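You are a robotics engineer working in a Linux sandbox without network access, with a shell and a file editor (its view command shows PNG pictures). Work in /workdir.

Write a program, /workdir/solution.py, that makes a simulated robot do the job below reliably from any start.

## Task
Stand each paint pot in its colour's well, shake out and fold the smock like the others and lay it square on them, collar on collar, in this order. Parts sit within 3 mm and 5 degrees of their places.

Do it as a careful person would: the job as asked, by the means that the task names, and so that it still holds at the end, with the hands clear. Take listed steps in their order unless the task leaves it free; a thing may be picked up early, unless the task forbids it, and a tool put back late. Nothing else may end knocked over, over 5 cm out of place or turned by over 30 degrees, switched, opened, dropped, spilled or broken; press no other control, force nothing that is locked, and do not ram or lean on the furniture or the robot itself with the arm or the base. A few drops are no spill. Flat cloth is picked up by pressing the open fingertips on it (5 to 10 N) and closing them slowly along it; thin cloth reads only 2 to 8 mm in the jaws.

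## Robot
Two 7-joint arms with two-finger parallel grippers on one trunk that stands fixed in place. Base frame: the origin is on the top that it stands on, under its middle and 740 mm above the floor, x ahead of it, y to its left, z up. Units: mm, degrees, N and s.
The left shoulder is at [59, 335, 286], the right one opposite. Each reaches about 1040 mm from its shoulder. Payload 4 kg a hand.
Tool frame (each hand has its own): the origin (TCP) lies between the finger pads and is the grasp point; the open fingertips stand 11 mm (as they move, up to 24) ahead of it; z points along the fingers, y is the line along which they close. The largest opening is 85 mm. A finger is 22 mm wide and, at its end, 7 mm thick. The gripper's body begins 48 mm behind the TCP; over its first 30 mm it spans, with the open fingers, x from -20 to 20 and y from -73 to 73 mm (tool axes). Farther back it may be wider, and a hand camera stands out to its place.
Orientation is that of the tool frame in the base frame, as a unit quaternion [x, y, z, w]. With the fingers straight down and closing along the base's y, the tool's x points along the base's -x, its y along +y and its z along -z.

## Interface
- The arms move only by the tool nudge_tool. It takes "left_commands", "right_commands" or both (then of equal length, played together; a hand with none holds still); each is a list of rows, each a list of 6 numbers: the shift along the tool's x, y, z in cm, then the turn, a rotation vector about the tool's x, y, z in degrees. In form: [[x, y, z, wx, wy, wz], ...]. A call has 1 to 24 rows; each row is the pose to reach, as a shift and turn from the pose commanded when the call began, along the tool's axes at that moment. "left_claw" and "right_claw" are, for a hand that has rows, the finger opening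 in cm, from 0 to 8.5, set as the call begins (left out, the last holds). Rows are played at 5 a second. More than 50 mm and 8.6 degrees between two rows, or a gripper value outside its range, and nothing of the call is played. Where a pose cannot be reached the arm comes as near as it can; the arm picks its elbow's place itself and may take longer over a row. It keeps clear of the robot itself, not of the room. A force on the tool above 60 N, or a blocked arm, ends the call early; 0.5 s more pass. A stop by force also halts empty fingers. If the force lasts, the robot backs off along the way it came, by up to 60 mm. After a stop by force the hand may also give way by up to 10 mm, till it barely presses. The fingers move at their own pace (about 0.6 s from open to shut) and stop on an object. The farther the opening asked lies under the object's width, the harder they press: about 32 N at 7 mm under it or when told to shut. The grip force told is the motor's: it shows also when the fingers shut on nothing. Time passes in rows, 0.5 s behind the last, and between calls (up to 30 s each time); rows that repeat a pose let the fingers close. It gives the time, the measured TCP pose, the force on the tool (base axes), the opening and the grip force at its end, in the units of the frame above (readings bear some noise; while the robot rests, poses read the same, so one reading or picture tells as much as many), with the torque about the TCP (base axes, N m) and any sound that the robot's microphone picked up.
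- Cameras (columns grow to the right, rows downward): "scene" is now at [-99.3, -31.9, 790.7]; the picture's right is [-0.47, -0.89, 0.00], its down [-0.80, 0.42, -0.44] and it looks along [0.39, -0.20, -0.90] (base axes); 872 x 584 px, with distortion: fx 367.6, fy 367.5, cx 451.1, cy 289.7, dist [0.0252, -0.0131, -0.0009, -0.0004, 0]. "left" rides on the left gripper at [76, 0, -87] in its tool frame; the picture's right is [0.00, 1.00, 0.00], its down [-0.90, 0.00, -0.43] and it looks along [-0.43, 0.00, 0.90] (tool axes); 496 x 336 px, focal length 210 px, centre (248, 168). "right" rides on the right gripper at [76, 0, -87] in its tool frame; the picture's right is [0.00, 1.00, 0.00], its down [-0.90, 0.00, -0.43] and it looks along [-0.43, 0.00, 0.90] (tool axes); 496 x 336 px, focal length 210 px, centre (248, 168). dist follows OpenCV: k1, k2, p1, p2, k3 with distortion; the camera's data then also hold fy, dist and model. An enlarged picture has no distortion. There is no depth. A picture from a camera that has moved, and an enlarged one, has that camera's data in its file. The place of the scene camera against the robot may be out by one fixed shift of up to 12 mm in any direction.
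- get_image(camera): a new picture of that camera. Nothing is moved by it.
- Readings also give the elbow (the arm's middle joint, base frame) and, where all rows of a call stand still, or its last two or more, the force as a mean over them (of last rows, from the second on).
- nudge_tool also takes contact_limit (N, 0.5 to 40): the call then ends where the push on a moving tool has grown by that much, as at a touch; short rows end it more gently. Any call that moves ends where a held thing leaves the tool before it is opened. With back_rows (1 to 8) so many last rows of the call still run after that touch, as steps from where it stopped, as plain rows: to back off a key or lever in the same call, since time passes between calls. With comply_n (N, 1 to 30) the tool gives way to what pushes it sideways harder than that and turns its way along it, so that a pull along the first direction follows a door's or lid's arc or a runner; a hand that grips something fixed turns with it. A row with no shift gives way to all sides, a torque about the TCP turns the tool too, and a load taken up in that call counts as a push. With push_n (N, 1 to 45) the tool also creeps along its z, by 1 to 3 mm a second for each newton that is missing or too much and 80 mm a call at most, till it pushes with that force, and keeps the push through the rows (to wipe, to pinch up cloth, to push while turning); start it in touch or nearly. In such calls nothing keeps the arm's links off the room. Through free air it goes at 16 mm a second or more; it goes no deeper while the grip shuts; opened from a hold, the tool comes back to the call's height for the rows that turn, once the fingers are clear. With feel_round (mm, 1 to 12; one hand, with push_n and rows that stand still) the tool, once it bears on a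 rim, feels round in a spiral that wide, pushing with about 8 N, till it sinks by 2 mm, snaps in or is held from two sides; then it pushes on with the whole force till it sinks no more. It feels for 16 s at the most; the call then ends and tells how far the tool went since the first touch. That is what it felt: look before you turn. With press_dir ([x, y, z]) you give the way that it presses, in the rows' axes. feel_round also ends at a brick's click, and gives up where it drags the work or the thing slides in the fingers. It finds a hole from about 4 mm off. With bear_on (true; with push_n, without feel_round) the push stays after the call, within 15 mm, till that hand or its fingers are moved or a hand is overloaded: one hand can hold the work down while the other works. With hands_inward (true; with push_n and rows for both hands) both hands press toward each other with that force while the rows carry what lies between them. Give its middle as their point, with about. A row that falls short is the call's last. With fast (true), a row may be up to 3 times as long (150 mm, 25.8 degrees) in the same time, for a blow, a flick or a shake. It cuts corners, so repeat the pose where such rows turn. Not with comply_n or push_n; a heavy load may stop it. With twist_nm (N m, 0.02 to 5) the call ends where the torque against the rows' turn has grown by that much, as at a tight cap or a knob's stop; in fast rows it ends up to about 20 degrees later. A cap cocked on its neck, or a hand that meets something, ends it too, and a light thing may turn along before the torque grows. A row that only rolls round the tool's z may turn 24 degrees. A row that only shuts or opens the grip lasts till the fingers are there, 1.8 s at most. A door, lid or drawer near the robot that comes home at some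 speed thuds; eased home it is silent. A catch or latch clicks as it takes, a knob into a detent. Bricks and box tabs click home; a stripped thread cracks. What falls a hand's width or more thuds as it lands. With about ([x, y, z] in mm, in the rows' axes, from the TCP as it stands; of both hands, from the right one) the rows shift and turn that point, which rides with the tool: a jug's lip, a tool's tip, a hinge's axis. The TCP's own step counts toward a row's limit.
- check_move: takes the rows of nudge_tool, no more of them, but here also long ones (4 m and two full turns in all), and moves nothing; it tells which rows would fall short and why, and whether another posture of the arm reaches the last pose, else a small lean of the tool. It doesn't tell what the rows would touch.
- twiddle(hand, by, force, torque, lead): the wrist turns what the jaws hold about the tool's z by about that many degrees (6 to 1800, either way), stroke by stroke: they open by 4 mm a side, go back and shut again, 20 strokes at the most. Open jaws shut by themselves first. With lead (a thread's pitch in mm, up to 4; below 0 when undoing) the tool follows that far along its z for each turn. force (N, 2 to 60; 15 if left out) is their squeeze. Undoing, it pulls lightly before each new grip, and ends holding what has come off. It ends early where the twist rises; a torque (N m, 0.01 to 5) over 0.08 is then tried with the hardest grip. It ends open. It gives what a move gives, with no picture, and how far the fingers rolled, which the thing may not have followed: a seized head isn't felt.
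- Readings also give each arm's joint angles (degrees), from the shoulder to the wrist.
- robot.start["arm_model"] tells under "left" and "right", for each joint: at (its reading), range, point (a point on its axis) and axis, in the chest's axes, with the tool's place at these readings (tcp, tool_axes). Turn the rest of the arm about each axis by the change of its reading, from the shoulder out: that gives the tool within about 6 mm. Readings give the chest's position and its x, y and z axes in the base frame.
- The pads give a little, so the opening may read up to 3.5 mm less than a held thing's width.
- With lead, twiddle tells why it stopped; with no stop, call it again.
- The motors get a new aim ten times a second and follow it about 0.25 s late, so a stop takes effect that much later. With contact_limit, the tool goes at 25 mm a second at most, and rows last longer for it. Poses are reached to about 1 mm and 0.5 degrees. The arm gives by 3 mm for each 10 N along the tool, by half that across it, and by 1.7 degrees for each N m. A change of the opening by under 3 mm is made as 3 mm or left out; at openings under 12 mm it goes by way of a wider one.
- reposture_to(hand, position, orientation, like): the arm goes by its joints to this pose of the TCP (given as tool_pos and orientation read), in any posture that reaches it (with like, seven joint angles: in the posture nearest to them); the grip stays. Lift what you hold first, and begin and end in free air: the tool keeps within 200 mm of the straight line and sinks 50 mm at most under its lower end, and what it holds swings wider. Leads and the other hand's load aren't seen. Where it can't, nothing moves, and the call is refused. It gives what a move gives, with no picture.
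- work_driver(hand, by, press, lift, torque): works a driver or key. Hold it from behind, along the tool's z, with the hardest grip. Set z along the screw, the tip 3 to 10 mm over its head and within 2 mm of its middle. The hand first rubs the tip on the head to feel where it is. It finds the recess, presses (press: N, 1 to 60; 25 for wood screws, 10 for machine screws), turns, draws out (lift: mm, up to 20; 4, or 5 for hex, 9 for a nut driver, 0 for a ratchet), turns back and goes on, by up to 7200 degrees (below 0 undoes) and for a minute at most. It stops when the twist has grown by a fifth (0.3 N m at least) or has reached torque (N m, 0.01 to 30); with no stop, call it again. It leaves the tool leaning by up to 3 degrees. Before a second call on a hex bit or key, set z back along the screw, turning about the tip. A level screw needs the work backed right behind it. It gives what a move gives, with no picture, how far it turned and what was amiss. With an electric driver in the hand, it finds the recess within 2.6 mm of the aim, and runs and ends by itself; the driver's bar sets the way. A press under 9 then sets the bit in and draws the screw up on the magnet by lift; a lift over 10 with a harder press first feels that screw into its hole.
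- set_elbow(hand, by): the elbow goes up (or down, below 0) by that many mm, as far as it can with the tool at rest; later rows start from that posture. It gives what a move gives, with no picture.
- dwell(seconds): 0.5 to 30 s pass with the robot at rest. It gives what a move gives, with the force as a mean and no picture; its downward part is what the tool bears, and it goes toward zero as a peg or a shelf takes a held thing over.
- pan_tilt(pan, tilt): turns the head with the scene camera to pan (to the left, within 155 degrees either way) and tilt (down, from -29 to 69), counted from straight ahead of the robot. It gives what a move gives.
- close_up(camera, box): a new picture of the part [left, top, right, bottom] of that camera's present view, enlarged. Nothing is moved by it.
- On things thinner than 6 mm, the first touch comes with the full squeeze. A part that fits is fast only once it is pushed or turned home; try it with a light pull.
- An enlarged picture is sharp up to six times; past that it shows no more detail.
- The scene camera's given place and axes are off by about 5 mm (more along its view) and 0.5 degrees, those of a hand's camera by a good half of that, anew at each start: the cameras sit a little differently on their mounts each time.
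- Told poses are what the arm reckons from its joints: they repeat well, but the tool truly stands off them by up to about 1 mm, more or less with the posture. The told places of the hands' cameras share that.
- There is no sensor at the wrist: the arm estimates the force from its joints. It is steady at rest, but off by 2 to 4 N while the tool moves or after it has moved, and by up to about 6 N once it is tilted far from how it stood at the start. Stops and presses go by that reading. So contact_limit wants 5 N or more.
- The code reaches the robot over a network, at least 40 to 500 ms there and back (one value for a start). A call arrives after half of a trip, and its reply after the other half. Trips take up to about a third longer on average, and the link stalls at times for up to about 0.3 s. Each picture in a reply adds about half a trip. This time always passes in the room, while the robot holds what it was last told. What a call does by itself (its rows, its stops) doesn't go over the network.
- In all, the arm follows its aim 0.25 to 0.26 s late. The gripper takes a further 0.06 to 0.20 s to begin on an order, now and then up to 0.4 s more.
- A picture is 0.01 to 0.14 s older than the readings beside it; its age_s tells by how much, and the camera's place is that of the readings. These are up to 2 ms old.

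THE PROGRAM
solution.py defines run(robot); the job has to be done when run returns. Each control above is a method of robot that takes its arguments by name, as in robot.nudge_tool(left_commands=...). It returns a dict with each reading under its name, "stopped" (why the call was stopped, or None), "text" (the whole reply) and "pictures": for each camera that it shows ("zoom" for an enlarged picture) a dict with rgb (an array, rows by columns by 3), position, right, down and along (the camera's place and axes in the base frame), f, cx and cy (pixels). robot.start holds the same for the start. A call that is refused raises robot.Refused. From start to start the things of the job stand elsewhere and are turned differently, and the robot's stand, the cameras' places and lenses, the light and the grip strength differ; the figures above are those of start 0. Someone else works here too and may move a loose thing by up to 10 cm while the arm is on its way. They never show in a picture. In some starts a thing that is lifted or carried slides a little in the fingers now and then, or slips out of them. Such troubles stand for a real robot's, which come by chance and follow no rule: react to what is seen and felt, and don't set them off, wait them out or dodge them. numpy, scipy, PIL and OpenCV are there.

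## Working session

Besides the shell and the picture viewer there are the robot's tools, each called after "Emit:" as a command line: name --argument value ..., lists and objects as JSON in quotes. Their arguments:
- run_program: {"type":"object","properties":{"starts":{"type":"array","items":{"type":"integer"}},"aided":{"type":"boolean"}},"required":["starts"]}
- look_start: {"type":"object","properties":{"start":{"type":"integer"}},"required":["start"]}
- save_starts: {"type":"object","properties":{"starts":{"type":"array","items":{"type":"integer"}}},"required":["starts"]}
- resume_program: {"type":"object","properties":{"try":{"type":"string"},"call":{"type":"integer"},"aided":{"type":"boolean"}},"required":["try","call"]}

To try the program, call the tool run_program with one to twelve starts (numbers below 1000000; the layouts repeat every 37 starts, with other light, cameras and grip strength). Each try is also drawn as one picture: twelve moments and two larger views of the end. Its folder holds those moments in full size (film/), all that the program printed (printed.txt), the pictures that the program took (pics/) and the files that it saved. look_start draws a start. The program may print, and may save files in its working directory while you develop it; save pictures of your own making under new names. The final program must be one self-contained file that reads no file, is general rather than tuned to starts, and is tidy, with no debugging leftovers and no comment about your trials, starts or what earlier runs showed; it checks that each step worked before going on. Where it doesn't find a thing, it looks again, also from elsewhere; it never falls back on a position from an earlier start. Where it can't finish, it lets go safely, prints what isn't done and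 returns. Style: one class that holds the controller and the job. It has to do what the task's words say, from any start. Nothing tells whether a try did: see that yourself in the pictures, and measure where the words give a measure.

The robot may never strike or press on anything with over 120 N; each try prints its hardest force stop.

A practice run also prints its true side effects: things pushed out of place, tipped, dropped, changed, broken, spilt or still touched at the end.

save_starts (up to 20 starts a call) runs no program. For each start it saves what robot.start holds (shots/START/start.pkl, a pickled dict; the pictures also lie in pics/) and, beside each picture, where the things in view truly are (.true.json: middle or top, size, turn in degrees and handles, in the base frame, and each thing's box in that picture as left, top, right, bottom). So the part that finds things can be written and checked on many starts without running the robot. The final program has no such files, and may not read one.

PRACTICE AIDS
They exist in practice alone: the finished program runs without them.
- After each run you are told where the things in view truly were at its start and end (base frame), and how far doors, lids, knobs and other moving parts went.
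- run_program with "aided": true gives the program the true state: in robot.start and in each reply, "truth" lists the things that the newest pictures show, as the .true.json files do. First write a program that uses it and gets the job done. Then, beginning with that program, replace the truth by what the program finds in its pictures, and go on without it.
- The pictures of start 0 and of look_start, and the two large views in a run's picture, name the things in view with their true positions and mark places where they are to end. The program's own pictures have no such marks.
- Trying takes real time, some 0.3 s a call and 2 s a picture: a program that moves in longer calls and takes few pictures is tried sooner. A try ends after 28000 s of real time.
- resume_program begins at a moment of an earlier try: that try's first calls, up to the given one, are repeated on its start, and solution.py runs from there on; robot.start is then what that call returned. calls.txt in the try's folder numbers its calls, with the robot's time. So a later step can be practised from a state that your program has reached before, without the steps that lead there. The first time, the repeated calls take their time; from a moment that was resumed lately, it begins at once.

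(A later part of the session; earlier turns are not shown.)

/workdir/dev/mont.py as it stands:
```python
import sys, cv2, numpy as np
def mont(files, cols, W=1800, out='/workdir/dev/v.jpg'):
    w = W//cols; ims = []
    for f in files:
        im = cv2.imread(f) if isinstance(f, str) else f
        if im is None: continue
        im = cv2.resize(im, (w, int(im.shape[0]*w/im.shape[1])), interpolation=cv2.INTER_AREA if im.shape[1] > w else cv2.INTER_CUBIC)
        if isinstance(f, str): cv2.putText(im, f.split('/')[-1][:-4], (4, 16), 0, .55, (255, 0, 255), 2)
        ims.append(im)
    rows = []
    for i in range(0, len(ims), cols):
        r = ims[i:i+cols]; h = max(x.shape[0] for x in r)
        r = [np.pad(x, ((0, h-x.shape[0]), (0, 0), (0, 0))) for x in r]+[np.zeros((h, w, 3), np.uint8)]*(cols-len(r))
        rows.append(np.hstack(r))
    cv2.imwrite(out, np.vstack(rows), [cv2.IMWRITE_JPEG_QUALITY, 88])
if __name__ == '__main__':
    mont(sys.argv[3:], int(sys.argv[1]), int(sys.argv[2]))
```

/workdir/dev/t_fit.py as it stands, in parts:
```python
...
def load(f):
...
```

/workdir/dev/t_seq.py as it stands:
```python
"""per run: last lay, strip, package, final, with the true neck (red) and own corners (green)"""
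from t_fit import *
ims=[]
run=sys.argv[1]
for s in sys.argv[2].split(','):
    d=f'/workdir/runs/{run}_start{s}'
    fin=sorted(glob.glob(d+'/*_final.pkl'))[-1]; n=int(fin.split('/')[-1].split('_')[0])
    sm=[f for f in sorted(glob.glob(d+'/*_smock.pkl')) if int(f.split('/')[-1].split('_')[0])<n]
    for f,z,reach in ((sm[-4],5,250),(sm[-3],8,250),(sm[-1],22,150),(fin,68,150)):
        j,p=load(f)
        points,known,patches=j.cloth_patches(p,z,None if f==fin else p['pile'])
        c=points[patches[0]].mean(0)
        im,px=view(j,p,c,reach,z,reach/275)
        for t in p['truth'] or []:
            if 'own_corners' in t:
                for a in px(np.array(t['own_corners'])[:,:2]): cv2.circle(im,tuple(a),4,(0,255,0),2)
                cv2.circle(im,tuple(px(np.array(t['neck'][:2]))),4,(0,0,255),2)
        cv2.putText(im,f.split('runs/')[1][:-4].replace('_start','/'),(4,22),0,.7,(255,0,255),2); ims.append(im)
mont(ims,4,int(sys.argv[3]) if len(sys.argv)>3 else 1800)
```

```bash
cd /workdir && for d in runs/04[01]_*; do echo "== $d"; grep -E "NOTE (fit|span)" $d/log.txt | cut -c1-170 | sed -e 's/NOTE span \([0-9]*\)\..*/span \1/' -e 's/NOTE fit .*misfit/misfit/' | paste -sd' ' | sed 's/span/\n   span/g' | tail -n +3; done | head -150
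```

```text
== runs/040_start1
   span 356 misfit 5.6 panel 79 slant -1 area 1035 True True 
   span 357 misfit 3.2 panel 84 slant 4 area 1098 False True
== runs/040_start19
   span 344 misfit 5.3 panel 68 slant -1 area 1023 True True 
   span 358 misfit 3.2 panel 90 slant 1 area 1125 False True
== runs/040_start20
== runs/040_start22
   span 464 misfit 4.7 panel -33 slant -29 area 783 False False 
   span 351 misfit 5.8 panel 30 slant -51 area 798 False True 
   span 340 misfit 5.2 panel 85 slant -3 area 1031 False True
== runs/040_start24
   span 349 misfit 5.7 panel 84 slant -1 area 1057 True True 
   span 358 misfit 3.9 panel 94 slant 4 area 1133 False True 
   span 475 misfit 9.6 panel 114 slant 80 area 514 True False 
   span 410 misfit 5.7 panel 27 slant -165 area 792 True False 
   span 422 misfit 8.7 panel -1 slant 179 area 647 True False 
   span 510 misfit 8.4 panel -30 slant -29 area 706 True False 
   span 499 misfit 5.1 panel 1 slant 40 area 792 True False 
   span 361 misfit 5.7 panel 89 slant 102 area 960 True True 
   span 511 misfit 6.5 panel -28 slant 49 area 840 True False 
   span 360 misfit 8.3 panel 82 slant 72 area 871 False True misfit 8.5 panel 81 slant 73 area 865 False False 
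   span 448 misfit 8.3 panel 7 slant -44 area 773 False False 
   span 517 misfit 4.4 panel 71 slant -43 area 1067 False False 
   span 357 misfit 5.1 panel 91 slant 6 area 1101 True True 
   span 358 misfit 3.8 panel 83 slant 2 area 1092 False True 
   span 354 misfit 9.5 panel -26 slant -94 area 349 True False 
   span 403 misfit 10.9 panel 29 slant 103 area 520 False False 
   span 490 misfit 6.6 panel 1 slant -9 area 757 True False 
   span 292 misfit 10.0 panel -10 slant -113 area 515 True False 
   span 469 misfit 4.0 panel 28 slant -47 area 870 False False 
   span 358 misfit 6.3 panel 98 slant 4 area 1119 True True 
   span 358 misfit 3.2 panel 90 slant 5 area 1108 False True 
   span 381 misfit 9.7 panel 24 slant 143 area 659 True False 
   span 500 misfit 4.1 panel 34 slant -132 area 888 False False 
   span 428 misfit 7.5 panel 34 slant 28 area 715 False False misfit 7.3 panel -34 slant -28 area 717 False False 
   span 359 misfit 4.5 panel 92 slant -2 area 1102 True True 
   span 357 misfit 3.4 panel 99 slant 4 area 1138 False True
== runs/040_start34
   span 338 misfit 7.9 panel 71 slant -5 area 936 True True 
   span 298 misfit 4.0 panel 90 slant -2 area 1084 False False 
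   span 353 misfit 3.8 panel 84 slant 2 area 1084 True True 
   span 356 misfit 3.6 panel 96 slant -0 area 1129 False True 
   span 333 misfit 9.4 panel -4 slant -172 area 555 True False 
   span 419 misfit 9.8 panel 9 slant 108 area 577 True False 
   span 472 misfit 5.9 panel 34 slant -137 area 873 True False 
   span 509 misfit 4.9 panel 14 slant -39 area 780 True False 
   span 358 misfit 4.8 panel 90 slant 5 area 1083 True True 
   span 357 misfit 3.7 panel 82 slant 5 area 1072 False True
== runs/040_start6
   span 351 misfit 5.4 panel 78 slant 3 area 1008 True True 
   span 357 misfit 3.3 panel 85 slant 4 area 1074 False True misfit 7.0 panel -39 slant -179 area 373 True False misfit 8.9 panel 10 slant 147 area 349 False False misfit 10.4 panel 37 slant -65 area 315 True False misfit 10.5 panel 190 slant 110 area 326 True False 
   span 526 misfit 7.0 panel -21 slant -107 area 706 True False 
   span 528 misfit 5.2 panel 37 slant -48 area 857 False False 
   span 355 misfit 5.1 panel 61 slant -8 area 937 False True 
   span 357 misfit 3.8 panel 97 slant 3 area 1121 True True 
   span 356 misfit 4.1 panel 83 slant 3 area 1030 False True
== runs/040_start9
   span 340 misfit 4.6 panel 72 slant -1 area 1032 True True 
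   span 357 misfit 3.8 panel 84 slant 1 area 1091 False True 
   span 348 misfit 8.4 panel 3 slant -176 area 658 True False 
   span 467 misfit 7.1 panel 18 slant 36 area 680 True False misfit 7.1 panel 21 slant 35 area 684 True False misfit 7.2 panel -19 slant -36 area 685 True False 
   span 467 misfit 7.6 panel -9 slant -37 area 712 True False 
   span 352 misfit 7.6 panel 93 slant -10 area 1028 True True 
   span 279 misfit 5.4 panel 85 slant -4 area 1027 False False 
   span 327 misfit 7.3 panel 112 slant -175 area 1157 True False 
   span 297 misfit 7.2 panel 40 slant 98 area 831 True False misfit 7.4 panel -41 slant -98 area 832 True False 
   span 460 misfit 10.3 panel 89 slant -57 area 441 False False 
   span 471 misfit 10.1 panel 40 slant -120 area 492 False False 
   span 485 misfit 9.6 panel -9 slant 6 area 510 False False 
   span 481 misfit 6.3 panel 0 slant 0 area 741 False False 
   span 308 misfit 7.0 panel 105 slant -156 area 1068 False False 
   span 480 misfit 4.4 panel -40 slant -30 area 916 False False 
   span 333 misfit 5.6 panel 46 slant -56 area 867 False False 
   span 360 misfit 5.0 panel 95 slant -2 area 1117 False True 
   span 343 misfit 10.1 panel 57 slant 66 area 403 True False 
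   span 515 misfit 5.1 panel 31 slant -132 area 858 False False 
   span 449 misfit 8.5 panel 38 slant -32 area 839 False False 
   span 452 misfit 10.0 panel 56 slant 78 area 572 False False 
   span 507 misfit 5.4 panel 40 slant -131 area 912 False False 
   span 440 misfit 4.3 panel 28 slant 30 area 877 True False 
   span 358 misfit 3.2 panel 94 slant 2 area 1117 False True
== runs/041_start1
   span 355 misfit 5.0 panel 87 slant 1 area 1067 [ 0.  -8.6 -4.7 -2.5  7.6] True True 
   span 357 misfit 3.6 panel 88 slant 1 area 1102 [ -1.4 -10.2  -4.5  -3.5  -3.3] False True
== runs/041_start11
   span 522 misfit 3.4 panel -33 slant 133 area 905 [ -1.6 110.6 127.4 214.   12. ] True False 
   span 528 misfit 5.2 panel 36 slant -49 area 900 [ 0.2 42.  43.2 -7.3  5. ] True False 
   span 358 misfit 4.1 panel 89 slant 6 area 1105 [ -0.9 -10.6  -0.   -4.6  -3.2] False True
== runs/041_start19
   span 347 misfit 4.3 panel 73 slant 1 area 1028 [-0.7  4.7 -5.2 -4.5  5.7] True False 
   span 358 misfit 3.0 panel 89 slant 3 area 1110 [ -2.  -11.   -3.4 -10.9  -2.7] False True
== runs/041_start20
   span 332 misfit 5.4 panel 83 slant -1 area 1064 [ 0.4 -5.  -4.8 -5.4  7. ] True False 
   span 358 misfit 2.7 panel 89 slant 2 area 1121 [ -2.3 -10.7  -4.3 -11.5  -3.5] False True 
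   span 477 misfit 5.6 panel 19 slant 37 area 773 [  0.6  59.2  30.6 148.4   5.2] False False 
   span 359 misfit 2.7 panel 102 slant -1 area 1130 [-2.3  1.6 -4.9 -8.   7.8] True True 
   span 359 misfit 3.5 panel 99 slant -0 area 1137 [-1.5 -0.8 -5.7 -9.2 -3.3] False True
== runs/041_start22
   span 357 misfit 4.0 panel 86 slant -4 area 1093 [-1.  -8.3 -1.8 -7.7  8.1] True True 
   span 358 misfit 3.8 panel 90 slant 4 area 1125 [ -1.2  -9.6  -1.5 -12.   -3.7] False True 
   span 389 misfit 4.4 panel 43 slant 16 area 681 [-0.6 34.8  9.6 94.7  6.5] True False misfit 4.3 panel 43 slant 15 area 676 [-0.7 35.1  9.3 94.9  7.1] True False misfit 4.4 panel 44 slant 15 area 677 [-0.6 33.5  9.3 96.   7.5] True False 
   span 400 misfit 3.1 panel -34 slant -29 area 735 [ -1.9 112.4  23.1  13.3  17.3] True False misfit 3.2 panel 32 slant 29 area 728 [ -1.8  45.5  23.4 115.2   6.3] True False misfit 3.2 panel 34 slant 30 area 728 [ -1.8  44.5  23.9 116.3   6.3] True False 
   span 486 misfit 9.3 panel -25 slant -43 area 557 [  4.3 102.8  37.2  15.4  13.3] True False 
   span 495
== runs/041_start24
   span 347 misfit 5.0 panel 75 slant -2 area 1030 [ 0.   2.8 -3.6 -7.   4.2] True False 
   span 359 misfit 4.0 panel 83 slant 2 area 1088 [ -1.   -5.4  -4.4 -11.1  -3.5] False True
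== runs/041_start28
   span 356 misfit 6.6 panel 89 slant 2 area 1035 [  1.6 -10.7  -4.5  -4.8   2.2] True True 
   span 357 misfit 3.8 panel 86 slant 2 area 1082 [-1.2 -8.  -3.9 -4.1 -0.6] False True
== runs/041_start34
   span 527 misfit 3.1 panel 39 slant -48 area 903 [ -1.9  38.7  42.1 -12.    5.6] True False 
   span 342 misfit 6.0 panel 66 slant -6 area 991 [ 1.  12.1 -0.1 -0.1  4. ] True False 
   span 357 misfit 3.4 panel 87 slant 3 area 1112 [-1.6 -9.4 -3.4 -7.9  2.1] False True 
   span 357 misfit 3.6 panel 86 slant 6 area 1106 [ -1.4  -7.5  -0.4 -12.2   6.1] True True 
   span 355 misfit 3.9 panel 88 slant 6 area 1092 [ -1.1 -10.   -0.5   6.7  -3.5] False True 
   span 356 misfit 3.6 panel 88 slant 2 area 1106 [ -1.4 -10.3  -3.6 -12.3   6.2] True True 
   span 358 misfit 4.6 panel 84 slant 3 area 1067 [-0.4 -5.8 -2.8  6.   2. ] False True
== runs/041_start4
   span 525 misfit 3.5 panel 33 slant -50 area 865 [-1.5 45.2 44.3 -7.6  8.1] True False 
   span 340 misfit 6.9 panel 78 slant -2 area 953 [ 1.9  0.  -3.7 -5.  13.8] True False 
   span 276 misfit 4.4 panel 79 slant 1 area 1036 [-0.6 -1.4 -5.4 -2.  -1.5] False False 
   span 357 misfit 3.3 panel 88 slant 4 area 1103 [ -1.7  -9.6  -2.5 -12.3   8.3] True True 
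   span 355 misfit 4.0 panel 84 slant 4 area 1100 [ -1.   -5.6  -2.5 -12.6  -3.2] False True
== runs/041_start6
   span 355 misfit 5.2 panel 83 slant 3 area 1034 [ 0.2 -4.5 -2.7 -9.9  2.4] True True 
   span 358 misfit 8.0 panel 226 slant 122 area 1104 [  3.  126.  115.8  -9.2   3.1] True True 
   span 495 misfit 8.1 panel 25 slant -137 area 782 [  3.1  53.5 130.8   2.4   5.2] True False 
   span 490 misfit 4.7 panel 48 slant -46 area 923 [-0.3 30.3 40.1 11.6  3.9] True False misfit 3.6 panel 52 slant -46 area 935 [-1.4 25.8 40.2  9.6  4.4] True False misfit 3.4 panel 53 slant -45 area 947 [-1.6 24.6 38.8 10.   4.5] True False 
   span 489 misfit 7.3 panel 10 slant -38 area 647 [ 2.3 68.  32.1 50.5  6.3] True False misfit 7.2 panel -11 slant 37 area 647 [  2.2  88.8  31.3 170.8   4.3] True False 
   span 359 misfit 4.0 panel 89 slant -1 area 1100 [ -1.  -10.7  -4.5 -10.1   5.7] True True 
   span 358 misfit 5.3 panel 84 slant 2 area 1108 [  0.3  -5.9  -4.3 -10.2  -3.2] False True
== runs/041_start8
   span 356 misfit 4.3 panel 83 slant -1 area 1058 [-0.7 -4.8 -4.9 -1.9  7.4] True True 
   span 358 misfit 3.7 panel 92 slant 3 area 1141 [ -1.3  -8.3  -2.8 -12.3  -3.4] False True
== runs/041_start9
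   span 343 misfit 4.7 panel 80 slant 0 area 1053 [-0.3 -1.8 -5.6 -5.1  5.5] True False 
   span 356 misfit 3.4 panel 87 slant 3 area 1106 [-1.6 -9.2 -3.1 -6.8 -3.2] False True
```

```bash
cd /workdir/dev && python t_seq.py 043 34,18,13,30 1700 && cp v.jpg v1.jpg && python t_seq.py 043 7,12,6,33,36 1600 && cp v.jpg v2.jpg
```

```text
(no output)
```

View /workdir/dev/v1.jpg

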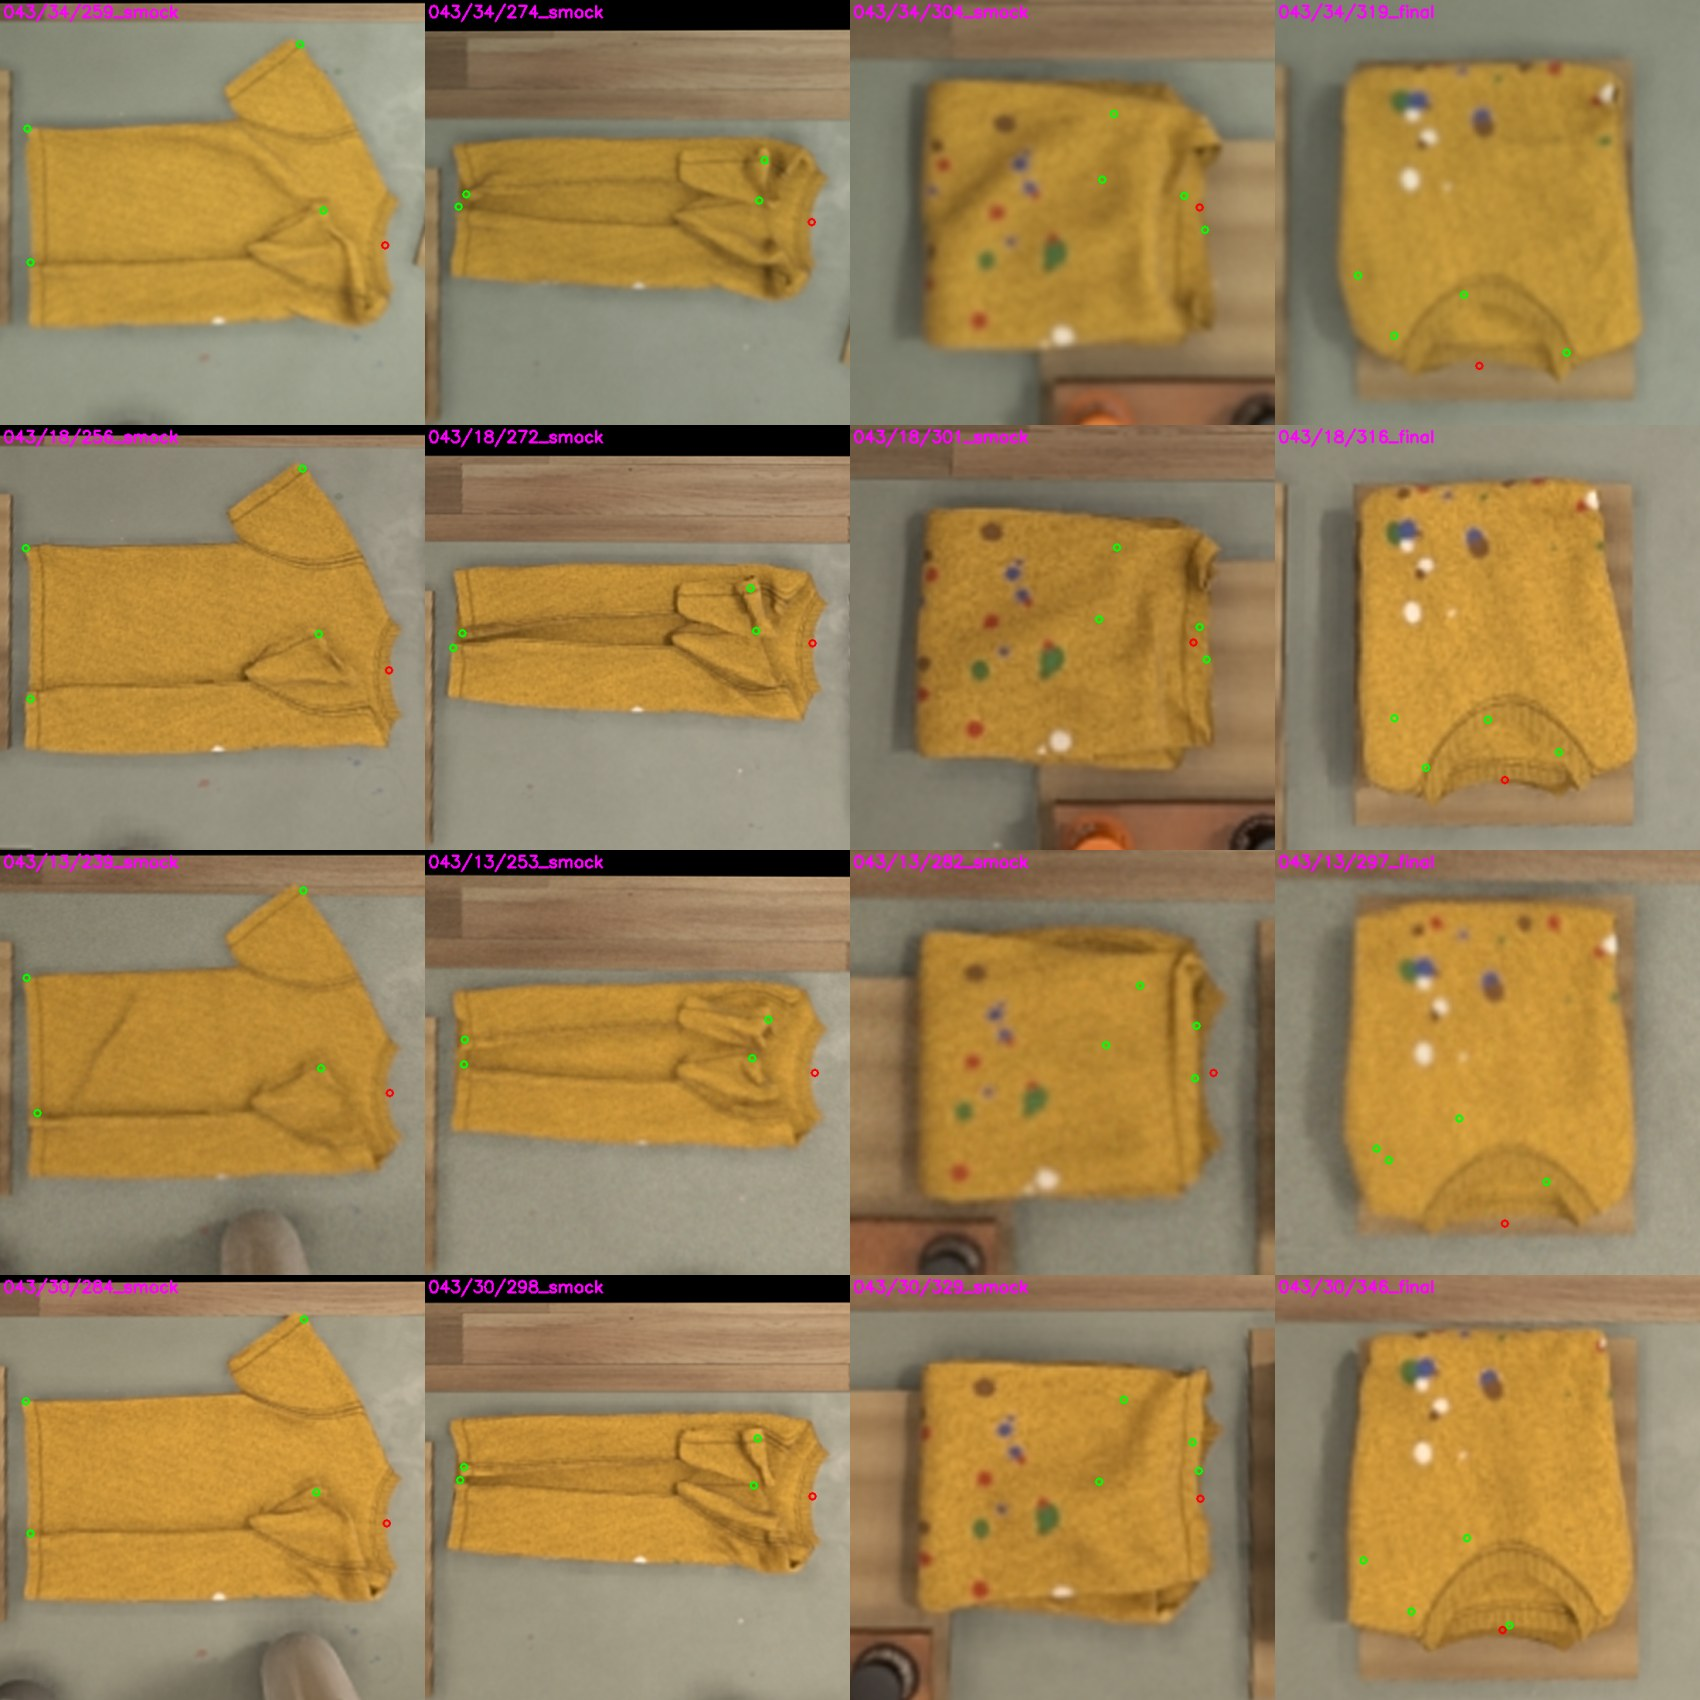

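View /workdir/dev/v2.jpg

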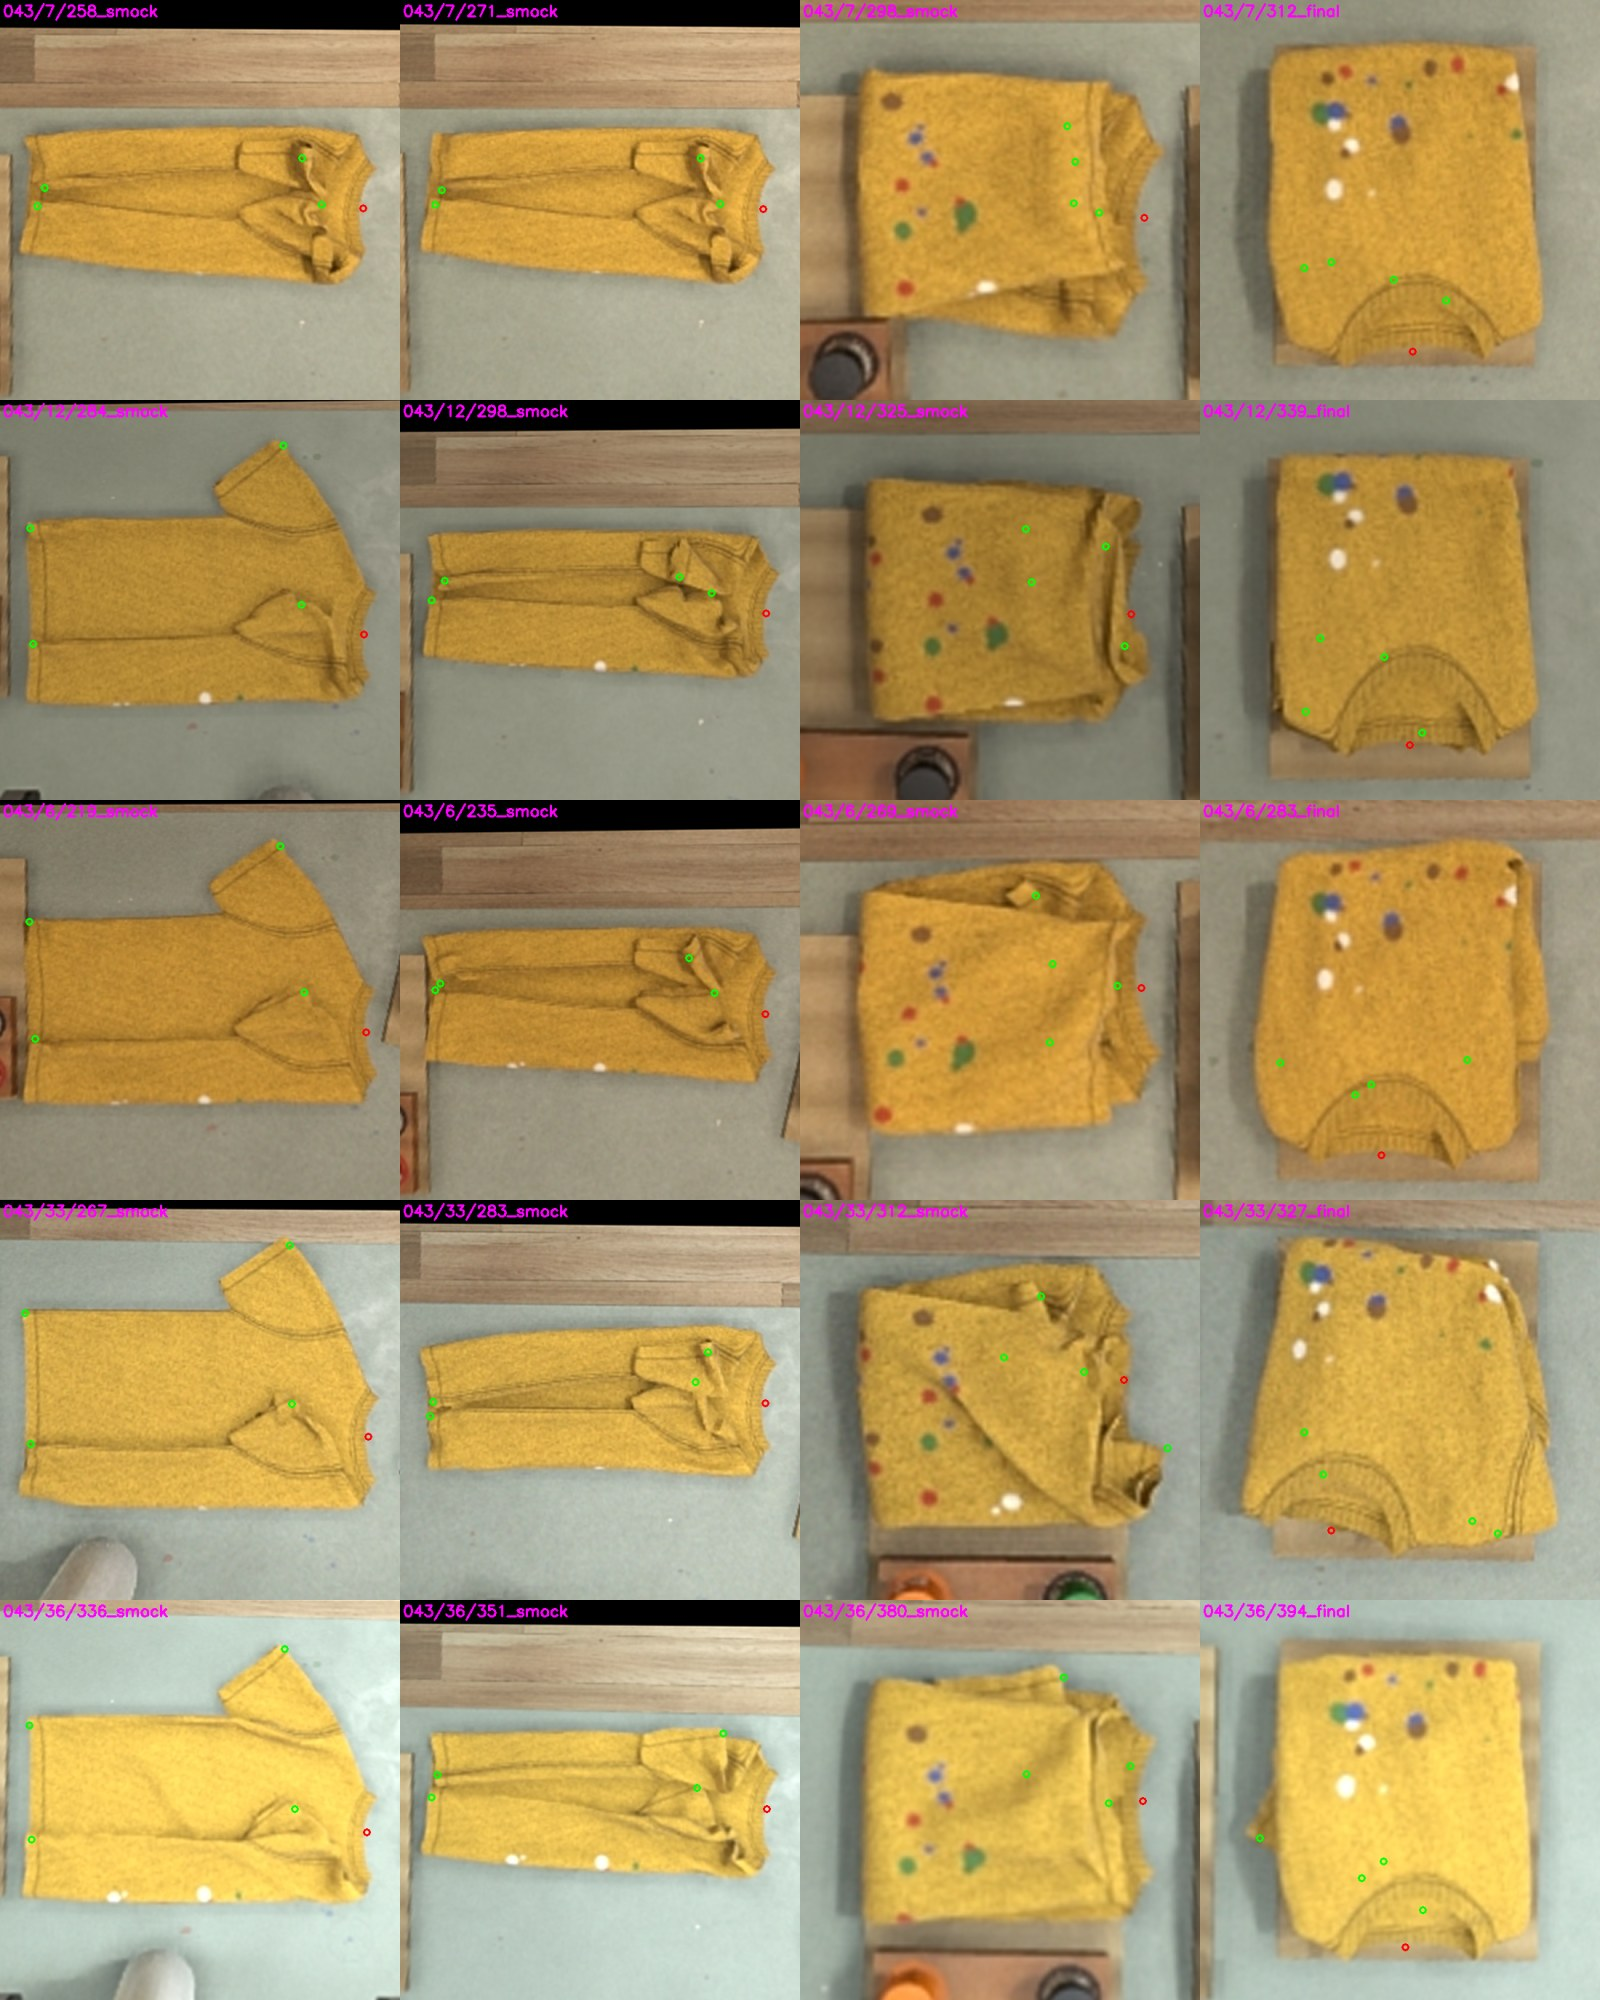

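```bash
cd /workdir && awk '/^\[283\]/,/^\[300\]/' runs/043_start33/log.txt | cut -c1-260
```

```text
[283] get_image right real=0.6/1400
NOTE folded [ 357.8 -240.7  -89.1] [175.3 432.4] neck 7 bulge 10 fill 0.96
[284] nudge_tool  real=1.1/1401 t=550.7  
      R n=1 [ 331.2 -449.2  443.5   -0.3    5.2    0.1] w=85.1 F=[-3.7, 0.4, 2.0] q=[-44, -5, -15, 82, -4, 99, 28]
NOTE pinch {'left': array([ 421.4, -242.4,   10. ,   15.9,   -7.7,   -2.2]), 'right': array([ 282.9, -251.4,   10. ,  -59.1,   -8.2,   13.7])}
[285] reposture_to  real=1.9/1403 t=553.6  hand=right
      R n=0 [ 431.8 -526.6  330.   -28.1   -0.2    0.2] w=85.1 F=[-2.3, 2.7, -0.2] q=[-27, 15, 1, 80, 0, 85, 0]
[286] nudge_tool  real=3.6/1407 t=558.1  left_claw=3.0 right_claw=3.0
      L n=17 [ 422.7 -243.4   33.    15.9   -8.    -2.3] w=30.0 F=[-0.4, 0.4, -2.5] q=[58, 68, 14, 37, -21, 79, -63]
      R n=17 [ 281.4 -253.2   30.6  -58.9   -8.2   13.3] w=29.6 F=[-2.0, 0.9, 0.1] q=[-9, 29, -11, 139, -22, 23, -39]
[287] nudge_tool  real=6.2/1413 t=559.9  contact_limit=10
      L n=3 [ 421.3 -242.7   10.4   15.8   -7.2   -2.4] w=30.0 F=[-0.4, -0.7, 0.1] q=[58, 68, 14, 40, -21, 75, -62]
      R n=3 [ 283.2 -251.1   10.   -59.2   -8.1   13.9] w=29.6 F=[-0.2, 1.8, 1.2] q=[-10, 33, -13, 139, -24, 18, -37]
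[288] nudge_tool  real=8.5/1422 t=561.3  push_n=7
      L n=3 [ 420.3 -243.1    3.    15.8   -7.3   -2.3] w=30.0 F=[-1.0, 0.0, -2.0] q=[58, 69, 14, 41, -21, 75, -62]
      R n=3 [ 282.6 -250.4    7.3  -59.2   -8.1   13.9] w=29.6 F=[1.1, 2.4, 3.1] q=[-10, 34, -13, 139, -24, 17, -37]
[289] nudge_tool  real=10.4/1432 t=562.7  push_n=7
      L n=3 [ 420.6 -244.2    0.8   15.8   -7.4   -2.4] w=30.4 F=[-0.8, 2.9, 7.5] q=[58, 69, 14, 40, -21, 75, -62]
      R n=3 [ 283.  -250.     5.6  -59.2   -7.9   13.9] w=29.6 F=[1.4, 0.8, 6.5] q=[-10, 34, -13, 140, -24, 16, -37]
[290] nudge_tool  real=22.7/1455 t=565.3  left_claw=0.0 right_claw=0.0 push_n=7
      L n=2 [ 420.7 -245.9    1.8   15.9   -7.2   -3.1] w=2.5 F=[0.5, -0.6, 7.1] q=[58, 69, 14, 41, -21, 74, -62]
      R n=2 [ 283.  -249.9    6.3  -59.    -8.2   13.9] w=3.6 F=[0.8, 3.5, 7.8] q=[-10, 34, -13, 139, -24, 17, -37]
[291] nudge_tool  real=35.3/1490 t=569.8  
      L n=17 [418.  243.6  36.   15.3  -3.7   2.7] w=2.5 F=[0.8, -0.1, -0.7] q=[26, 34, 16, 116, -12, 36, -18]
      R n=17 [282.3 238.8  33.8 -59.9   3.8   2.7] w=3.2 F=[-1.2, 0.4, 1.3] q=[80, 53, 20, 74, -17, 53, -118]
[292] nudge_tool  real=52.1/1543 t=576.0  
      L n=24 [ 418.3 -149.8   39.4   14.4   -7.3   15.7] w=2.5 F=[0.7, 0.4, -1.7] q=[58, 69, 14, 37, -9, 92, -65]
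      R n=24 [ 281.3 -147.3   38.7  -62.8   -8.9   33.4] w=3.2 F=[-1.1, 0.4, 1.9] q=[-7, 36, -9, 140, -66, 31, 2]
[293] nudge_tool  real=20.1/1563 t=577.7  
      L n=1 [ 419.7 -161.2   25.3   15.4   -5.7   14.8] w=2.5 F=[-0.7, -0.4, -0.6] q=[59, 70, 14, 36, -9, 90, -67]
      R n=1 [ 282.  -159.5   26.8  -62.2   -8.6   35.3] w=3.2 F=[-2.0, 2.1, 3.0] q=[-12, 40, -9, 140, -68, 31, 10]
[294] nudge_tool  real=14.8/1578 t=579.3  left_claw=3.0 right_claw=3.0
      L n=2 [ 419.7 -161.2   25.2   15.4   -5.7   14.8] w=30.4 F=[-0.4, -0.6, -0.8] q=[59, 70, 14, 36, -9, 90, -67]
      R n=2 [ 281.7 -160.1   26.2  -62.2   -8.6   35.3] w=30.4 F=[-1.9, 0.1, 0.8] q=[-12, 40, -9, 140, -68, 31, 10]
[295] nudge_tool  real=12.7/1590 t=581.3  
      L n=6 [ 419.  -201.3  135.9   15.5   -0.2    6.3] w=30.4 F=[0.6, 1.0, -2.3] q=[62, 59, 14, 38, -9, 89, -69]
      R n=6 [ 282.7 -200.4  136.4  -62.3   -8.5   35.1] w=30.4 F=[-2.5, 3.5, 2.2] q=[-11, 18, 2, 135, -42, 54, -16]
[296] nudge_tool  real=1.2/1592 t=582.6  
      L n=2 [ 419.6 -200.9  179.8   15.8    1.2    4.8] w=30.4 F=[0.6, -0.2, -0.5] q=[62, 56, 15, 37, -8, 91, -69]
[297] reposture_to  real=3.9/1595 t=588.1  hand=left
      L n=0 [476.2 273.5 329.5  -7.6  -0.2   0. ] w=30.4 F=[1.2, -1.4, 0.0] q=[25, 15, 23, 81, -6, 85, 6]
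[298] nudge_tool  real=2.8/1598 t=591.5  right_claw=8.5
      R n=12 [330.7 -79.6 443.1   0.2   4.9   0. ] w=85.1 F=[-1.3, 1.7, -0.7] q=[23, 7, -28, 70, 7, 100, -48]
[299] get_image right real=0.8/1599
NOTE folded [364.9  20.7 -86.7] [186.1 219.9] neck 13 bulge 4 fill 0.91
[300] nudge_tool  real=2.8/1602 t=596.4  right_claw=8.5
```

```bash
cd /workdir && grep -nE "NOTE (route|seat|pot|calib|rim|held|wall)|SHORT|stopped|force" runs/043_start22/log.txt | head -80 | cut -c1-260; ls runs/043_start22 runs/043_start22/film
```

```text
7:NOTE wall 440.0 447.6
44:NOTE calibrate left 20 [   1.1   -1.2   -7.5   -0.1    0.3   -0.4  158.9 -142.7  218.4  -26.7  158.5  -26.8  158.6  -84.7  218.8 -142.5] 0.13086729511301182 [-0.9 -2.3  0. ]
85:NOTE calibrate right 20 [   1.2   -0.2    2.2   -0.2   -0.2    0.8  155.4 -140.5  217.4  -25.5  157.5  -24.4  156.4  -82.5  215.6 -141.7] 0.41143640891669514 [-0.9 -2.3  0. ]
96:NOTE pot orange [279.1 -96.2  54.8] 0.8 [276.5 -93.3  22.8 181.3] 0.35
97:NOTE route orange 0.15115911380796565 right [array([279.1, -96.2,  36. ,  45. ,   0. ,   0. ]), array([217.4, -25.5,  44.5,  60. ,   0. ,   0. ]), 38, True]
112:NOTE held orange [0.8 0. ] 0.51
117:[48] nudge_tool  real=1.9/68 t=72.9 stopped in row 7 (right hand): the force on the tool changed by as much as was asked; the commanded pose now lies on the row's line, as far along as the tool got contact_limit=6
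119:   SHORT {'right': array([216.5, -25.6,  38.5,  60. ,   0. ,   0. ])}
120:NOTE seat orange [-0.   0.2  0.4  0.  -0.3  0.2]
129:NOTE seated orange [-1.2 -0.6 -2.8] 0.68 0.09
134:NOTE seated orange [-1.1  1.9 -1.2] 0.74 0.06
142:NOTE pot green [ 346.3 -154.6   55. ] 0.75 [ 349.9 -151.6   18.3  104.1] 0.3
143:NOTE route green 0.9604147786191221 right [array([ 346.3, -154.6,   36. ,   30. ,    0. ,    0. ]), array([157.5, -24.4,  44.5,  45. ,   0. ,   0. ]), 38, True]
158:NOTE held green [ 0.1 -0.3] 0.43
163:[72] nudge_tool  real=1.8/95 t=97.8 stopped in row 7 (right hand): the force on the tool changed by as much as was asked; the commanded pose now lies on the row's line, as far along as the tool got contact_limit=6
165:   SHORT {'right': array([156.2, -25.2,  38.5,  45. ,   0. ,   0. ])}
166:NOTE seat green [ 0.  -0.   0.1 -0.1  0.2  0.1]
175:NOTE seated green [-0.9 -0.1 -3.5] 0.71 0.08
180:NOTE seated green [-0.8  2.7 -1. ] 0.77 0.08
185:NOTE pot red [351.2  69.7  25.5] 0.58 [349.5  62.2  17.2  83.2] 0.84
186:NOTE route red 40.56050121095997 right [array([349.5,  62.2,  11.7,  83.2,   0. ,   0. ]), array([320.1, 162.1,  11.7, 345. ,   0. ,  -0. ]), 37, False]
199:[90] nudge_tool  real=2.7/118 t=122.1 stopped in row 9 (right hand): the force on the tool changed by as much as was asked; the commanded pose now lies on the row's line, as far along as the tool got contact_limit=6
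201:   SHORT {'right': array([320.1, 162.1,   5.7, 345. ,   0. ,  -0. ])}
210:NOTE pot red [325.3 162.3  19.2] 0.58 [318.6 163.5  19.3 344.1] 0.82
211:NOTE route red 13.816088741807333 right [array([323.6, 162.1,  11.9, 344.1, -33.7,   9.6]), array([325. , 170.6,  27.6,  60. ,  27.5,  47.6]), 38, False]
224:[102] nudge_tool  real=1.8/136 t=145.1 stopped in row 9 (right hand): the force on the tool changed by as much as was asked; the commanded pose now lies on the row's line, as far along as the tool got contact_limit=6
226:   SHORT {'right': array([325. , 170.6,  21.6,  60. ,  27.5,  47.6])}
239:NOTE pot red [320.1 166.9  44.8] 0.91 [321.3 173.7  42.9  80.4] 0.38
240:NOTE route red 4.721083637351928 right [array([320.7, 164.9,  27.2, 105. ,   2.6,  -9.7]), array([ 154.4, -142.3,   44.7,   60. ,   -5. ,   -8.7]), 38, True]
257:NOTE held red [ 1.1 -1.1] 0.84
262:[121] nudge_tool  real=2.0/166 t=181.5 stopped in row 5 (right hand): the force on the tool changed by as much as was asked; the commanded pose now lies on the row's line, as far along as the tool got contact_limit=6
264:   SHORT {'right': array([ 154.3, -142.8,   39.8,   60. ,   -5. ,   -8.7])}
265:NOTE seat red [ 1.6  0.5  5.8 -0.1 -0.1  0.2]
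274:NOTE seated red [-2.2 -2.7 -2. ] 0.72 0.12
279:NOTE seated red [-1.   0.1 -0.8] 0.76 0.05
284:NOTE pot blue [ 465.8 -111.5   44.5] 0.44 [ 462.9 -114.4   19.1    5.4] 0.79
285:NOTE route blue 12.331756647631341 right [array([ 468. , -113.9,   11.9,    5.4,  -34.8,   -3.3]), array([325.4, 170.8,  27.6,  60. ,  27.5,  47.6]), 38, False]
298:[139] nudge_tool  real=4.1/197 t=208.3 stopped in row 9 (right hand): the force on the tool changed by as much as was asked; the commanded pose now lies on the row's line, as far along as the tool got contact_limit=6
300:   SHORT {'right': array([325.4, 170.8,  21.6,  60. ,  27.5,  47.6])}
313:NOTE pot blue [320.7 167.2  45. ] 0.85 [326.9 170.8  -8.1 290.4] 0.37
314:NOTE route blue 0.28671208258340164 right [array([320.7, 167.2,  27. ,  60. ,   0. ,   0. ]), array([156.4, -82.5,  44.5,  75. ,   0. ,   0. ]), 38, True]
329:NOTE held blue [ 2.9 -0.6] 0.51
336:[158] nudge_tool  real=1.9/229 t=241.5 stopped in row 5 (right hand): the force on the tool changed by as much as was asked; the commanded pose now lies on the row's line, as far along as the tool got contact_limit=6
338:   SHORT {'right': array([154.5, -85.1,  39.1,  75. ,   0. ,   0. ])}
339:NOTE rim blue [ 0.2 -0.3  7.1 -0.2  0.2 -0.1]
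340:[159] nudge_tool  real=8.3/237 t=247.4 stopped in row 2 (right hand): it sank and bears again, or is held from two sides; the commanded pose is now the measured one push_n=7 feel_round=3 press_dir=[-0.0, -0.0, 1.0]
342:NOTE seat blue [-1.6 -2.5 -0.7 -0.2  0.5  0.5]
351:NOTE seated blue [-2.7 -3.1 -1.8] 0.83 0.1
356:NOTE seated blue [-1.3 -0.6 -0.5] 0.83 0.07
361:NOTE pot black [462.7 -17.7  64.8] 0.56 [463.9 -22.6  17.9   0.6] 0.87
362:NOTE route black 12.692380353733043 right [array([469. , -22.5,  11.9,   0.6, -35. ,  -0.3]), array([324.9, 170.3,  27.6,  60. ,  27.5,  47.6]), 38, False]
389:NOTE pot black [314.1 161.3  50. ] 0.44 [315.5 156.9  17.4 241.3] 0.86
396:NOTE pot black [314.8 149.6  14.2] 0.57 [317.9 156.   17.6 242.8] 0.86
397:NOTE route black 17.229799845487314 left [array([315.5, 151.4,  11.9, 242.8,  16. ,  31.1]), array([328.5, 166.7,  27.6,  30. ,  47.6,  27.5]), 38, False]
420:NOTE pot black [323.5 164.1  45.5] 0.91 [328.2 165.6   6.3  68.1] 0.36
421:NOTE route black 4.1984443913558875 left [array([321.7, 165.2,  27.2, 330. ,  -8.7,   5. ]), array([ 214.1, -140.2,   44.7,  315. ,   -7.1,    7.1]), 38, True]
440:NOTE held black [ 0.  -0.9] 0.84
445:[213] nudge_tool  real=2.1/346 t=341.5 stopped in row 5 (left hand): the force on the tool changed by as much as was asked; the commanded pose now lies on the row's line, as far along as the tool got contact_limit=6
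447:   SHORT {'left': array([ 146.4, -155.1,   39.6,  315. ,   -7.1,    7.1])}
448:NOTE seat black [  -0.1    0.5    5.4 -360.1    0.9   -6. ]
457:NOTE seated black [-0.  -0.7 -2.2] 0.82 0.13
462:NOTE seated black [ 0.  -0.8  0. ] 0.79 0.13
521:[250] nudge_tool  real=29.1/728 t=407.4 stopped in row 11 (right hand): the force on the tool changed by as much as was asked; the commanded pose now lies on the row's line, as far along as the tool got contact_limit=5
524:   SHORT {'left': array([ 532.6, -176.1,  420. ,  -90.4,    0. ,    0. ]), 'right': array([ 532.6, -716.1,  420. ,  -79.5,    0. ,    0. ])}
593:[280] nudge_tool  real=20.3/1265 t=480.1 stopped in row 10 (left hand): the force on the tool changed by as much as was asked; the commanded pose now lies on the row's line, as far along as the tool got contact_limit=5
596:   SHORT {'left': array([ 532.6, -176.1,  420. ,  -90.3,    0. ,    0. ]), 'right': array([ 532.6, -716.1,  420. ,  -92.2,    0. ,    0. ])}
772:[344] nudge_tool  real=12.4/1957 t=625.4 stopped in row 6 (left hand): the force on the tool changed by as much as was asked; the commanded pose now lies on the row's line, as far along as the tool got contact_limit=5
775:   SHORT {'left': array([ 532.6, -189.1,  442. ,  -98. ,    0. ,    0. ]), 'right': array([ 532.6, -559.1,  477.3, -133.3,    0. ,    0. ])}
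runs/043_start22:
225_pile.pkl
230_smock.pkl
241_tail.pkl
259_smock.pkl
271_tail.pkl
289_smock.pkl
311_smock.pkl
333_smock.pkl
355_smock.pkl
377_smock.pkl
399_smock.pkl
421_smock.pkl
443_smock.pkl
465_smock.pkl
487_smock.pkl
calls.txt
film
film.png
log.txt
memo_231.pkl
memo_260.pkl
memo_290.pkl
memo_312.pkl
memo_334.pkl
memo_356.pkl
memo_378.pkl
memo_400.pkl
memo_422.pkl
memo_444.pkl
memo_466.pkl
pics
printed.txt
solution.py

runs/043_start22/film:
00_0s.png
01_32s.png
02_65s.png
03_100s.png
04_145s.png
05_220s.png
06_313s.png
07_437s.png
08_608s.png
09_712s.png
10_836s.png
11_955s.png
```

```bash
cd /workdir/dev && python - <<'E'
from t_fit import *
for n in ('192_pile','283_smock','299_smock'):
    p=pickle.load(open(f'/workdir/runs/043_start33/{n}.pkl','rb'))
    print(n,[(np.round(t['centre']).tolist(),t.get('colour')) for t in p['truth'] if t['name']=='paint pot'])
print([ {k:v for k,v in t.items()} for t in p['truth']][:3])
ims=[cv2.resize(pickle.load(open(f'/workdir/runs/043_start33/{n}.pkl','rb'))['rgb'][...,::-1],None,fx=2,fy=2) for n in ('283_smock','299_smock')]
cv2.imwrite('v.jpg',np.hstack(ims))
E
ls ../runs/043_start33/film
```

```text
192_pile [([159.0, -143.0, 40.0], None), ([159.0, -86.0, 40.0], None), ([218.0, -144.0, 40.0], None), ([418.0, 60.0, 19.0], None), ([219.0, -27.0, 40.0], None)]
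283_smock [([159.0, -143.0, 40.0], None), ([159.0, -86.0, 40.0], None), ([218.0, -144.0, 40.0], None), ([418.0, 60.0, 19.0], None), ([219.0, -27.0, 40.0], None)]
299_smock [([159.0, -143.0, 40.0], None), ([159.0, -86.0, 40.0], None), ([218.0, -144.0, 40.0], None), ([408.0, 266.0, 19.0], None), ([219.0, -27.0, 40.0], None)]
[{'name': 'paint pot', 'centre': [159.0, -143.0, 40.0], 'size': [38.0, 38.0, 45.0], 'yaw': -121.0, 'tilt': 0, 'foot_top_z': [17.0, 62.0]}, {'name': 'paint pot', 'centre': [159.0, -86.0, 40.0], 'size': [38.0, 38.0, 45.0], 'yaw': 67.0, 'tilt': 0, 'foot_top_z': [17.0, 62.0]}, {'name': 'paint pot', 'centre': [218.0, -144.0, 40.0], 'size': [38.0, 38.0, 45.0], 'yaw': -125.0, 'tilt': 0, 'foot_top_z': [17.0, 62.0]}]
00_0s.png
01_46s.png
02_93s.png
03_120s.png
04_156s.png
05_231s.png
06_343s.png
07_462s.png
08_576s.png
09_673s.png
10_841s.png
11_984s.png
```

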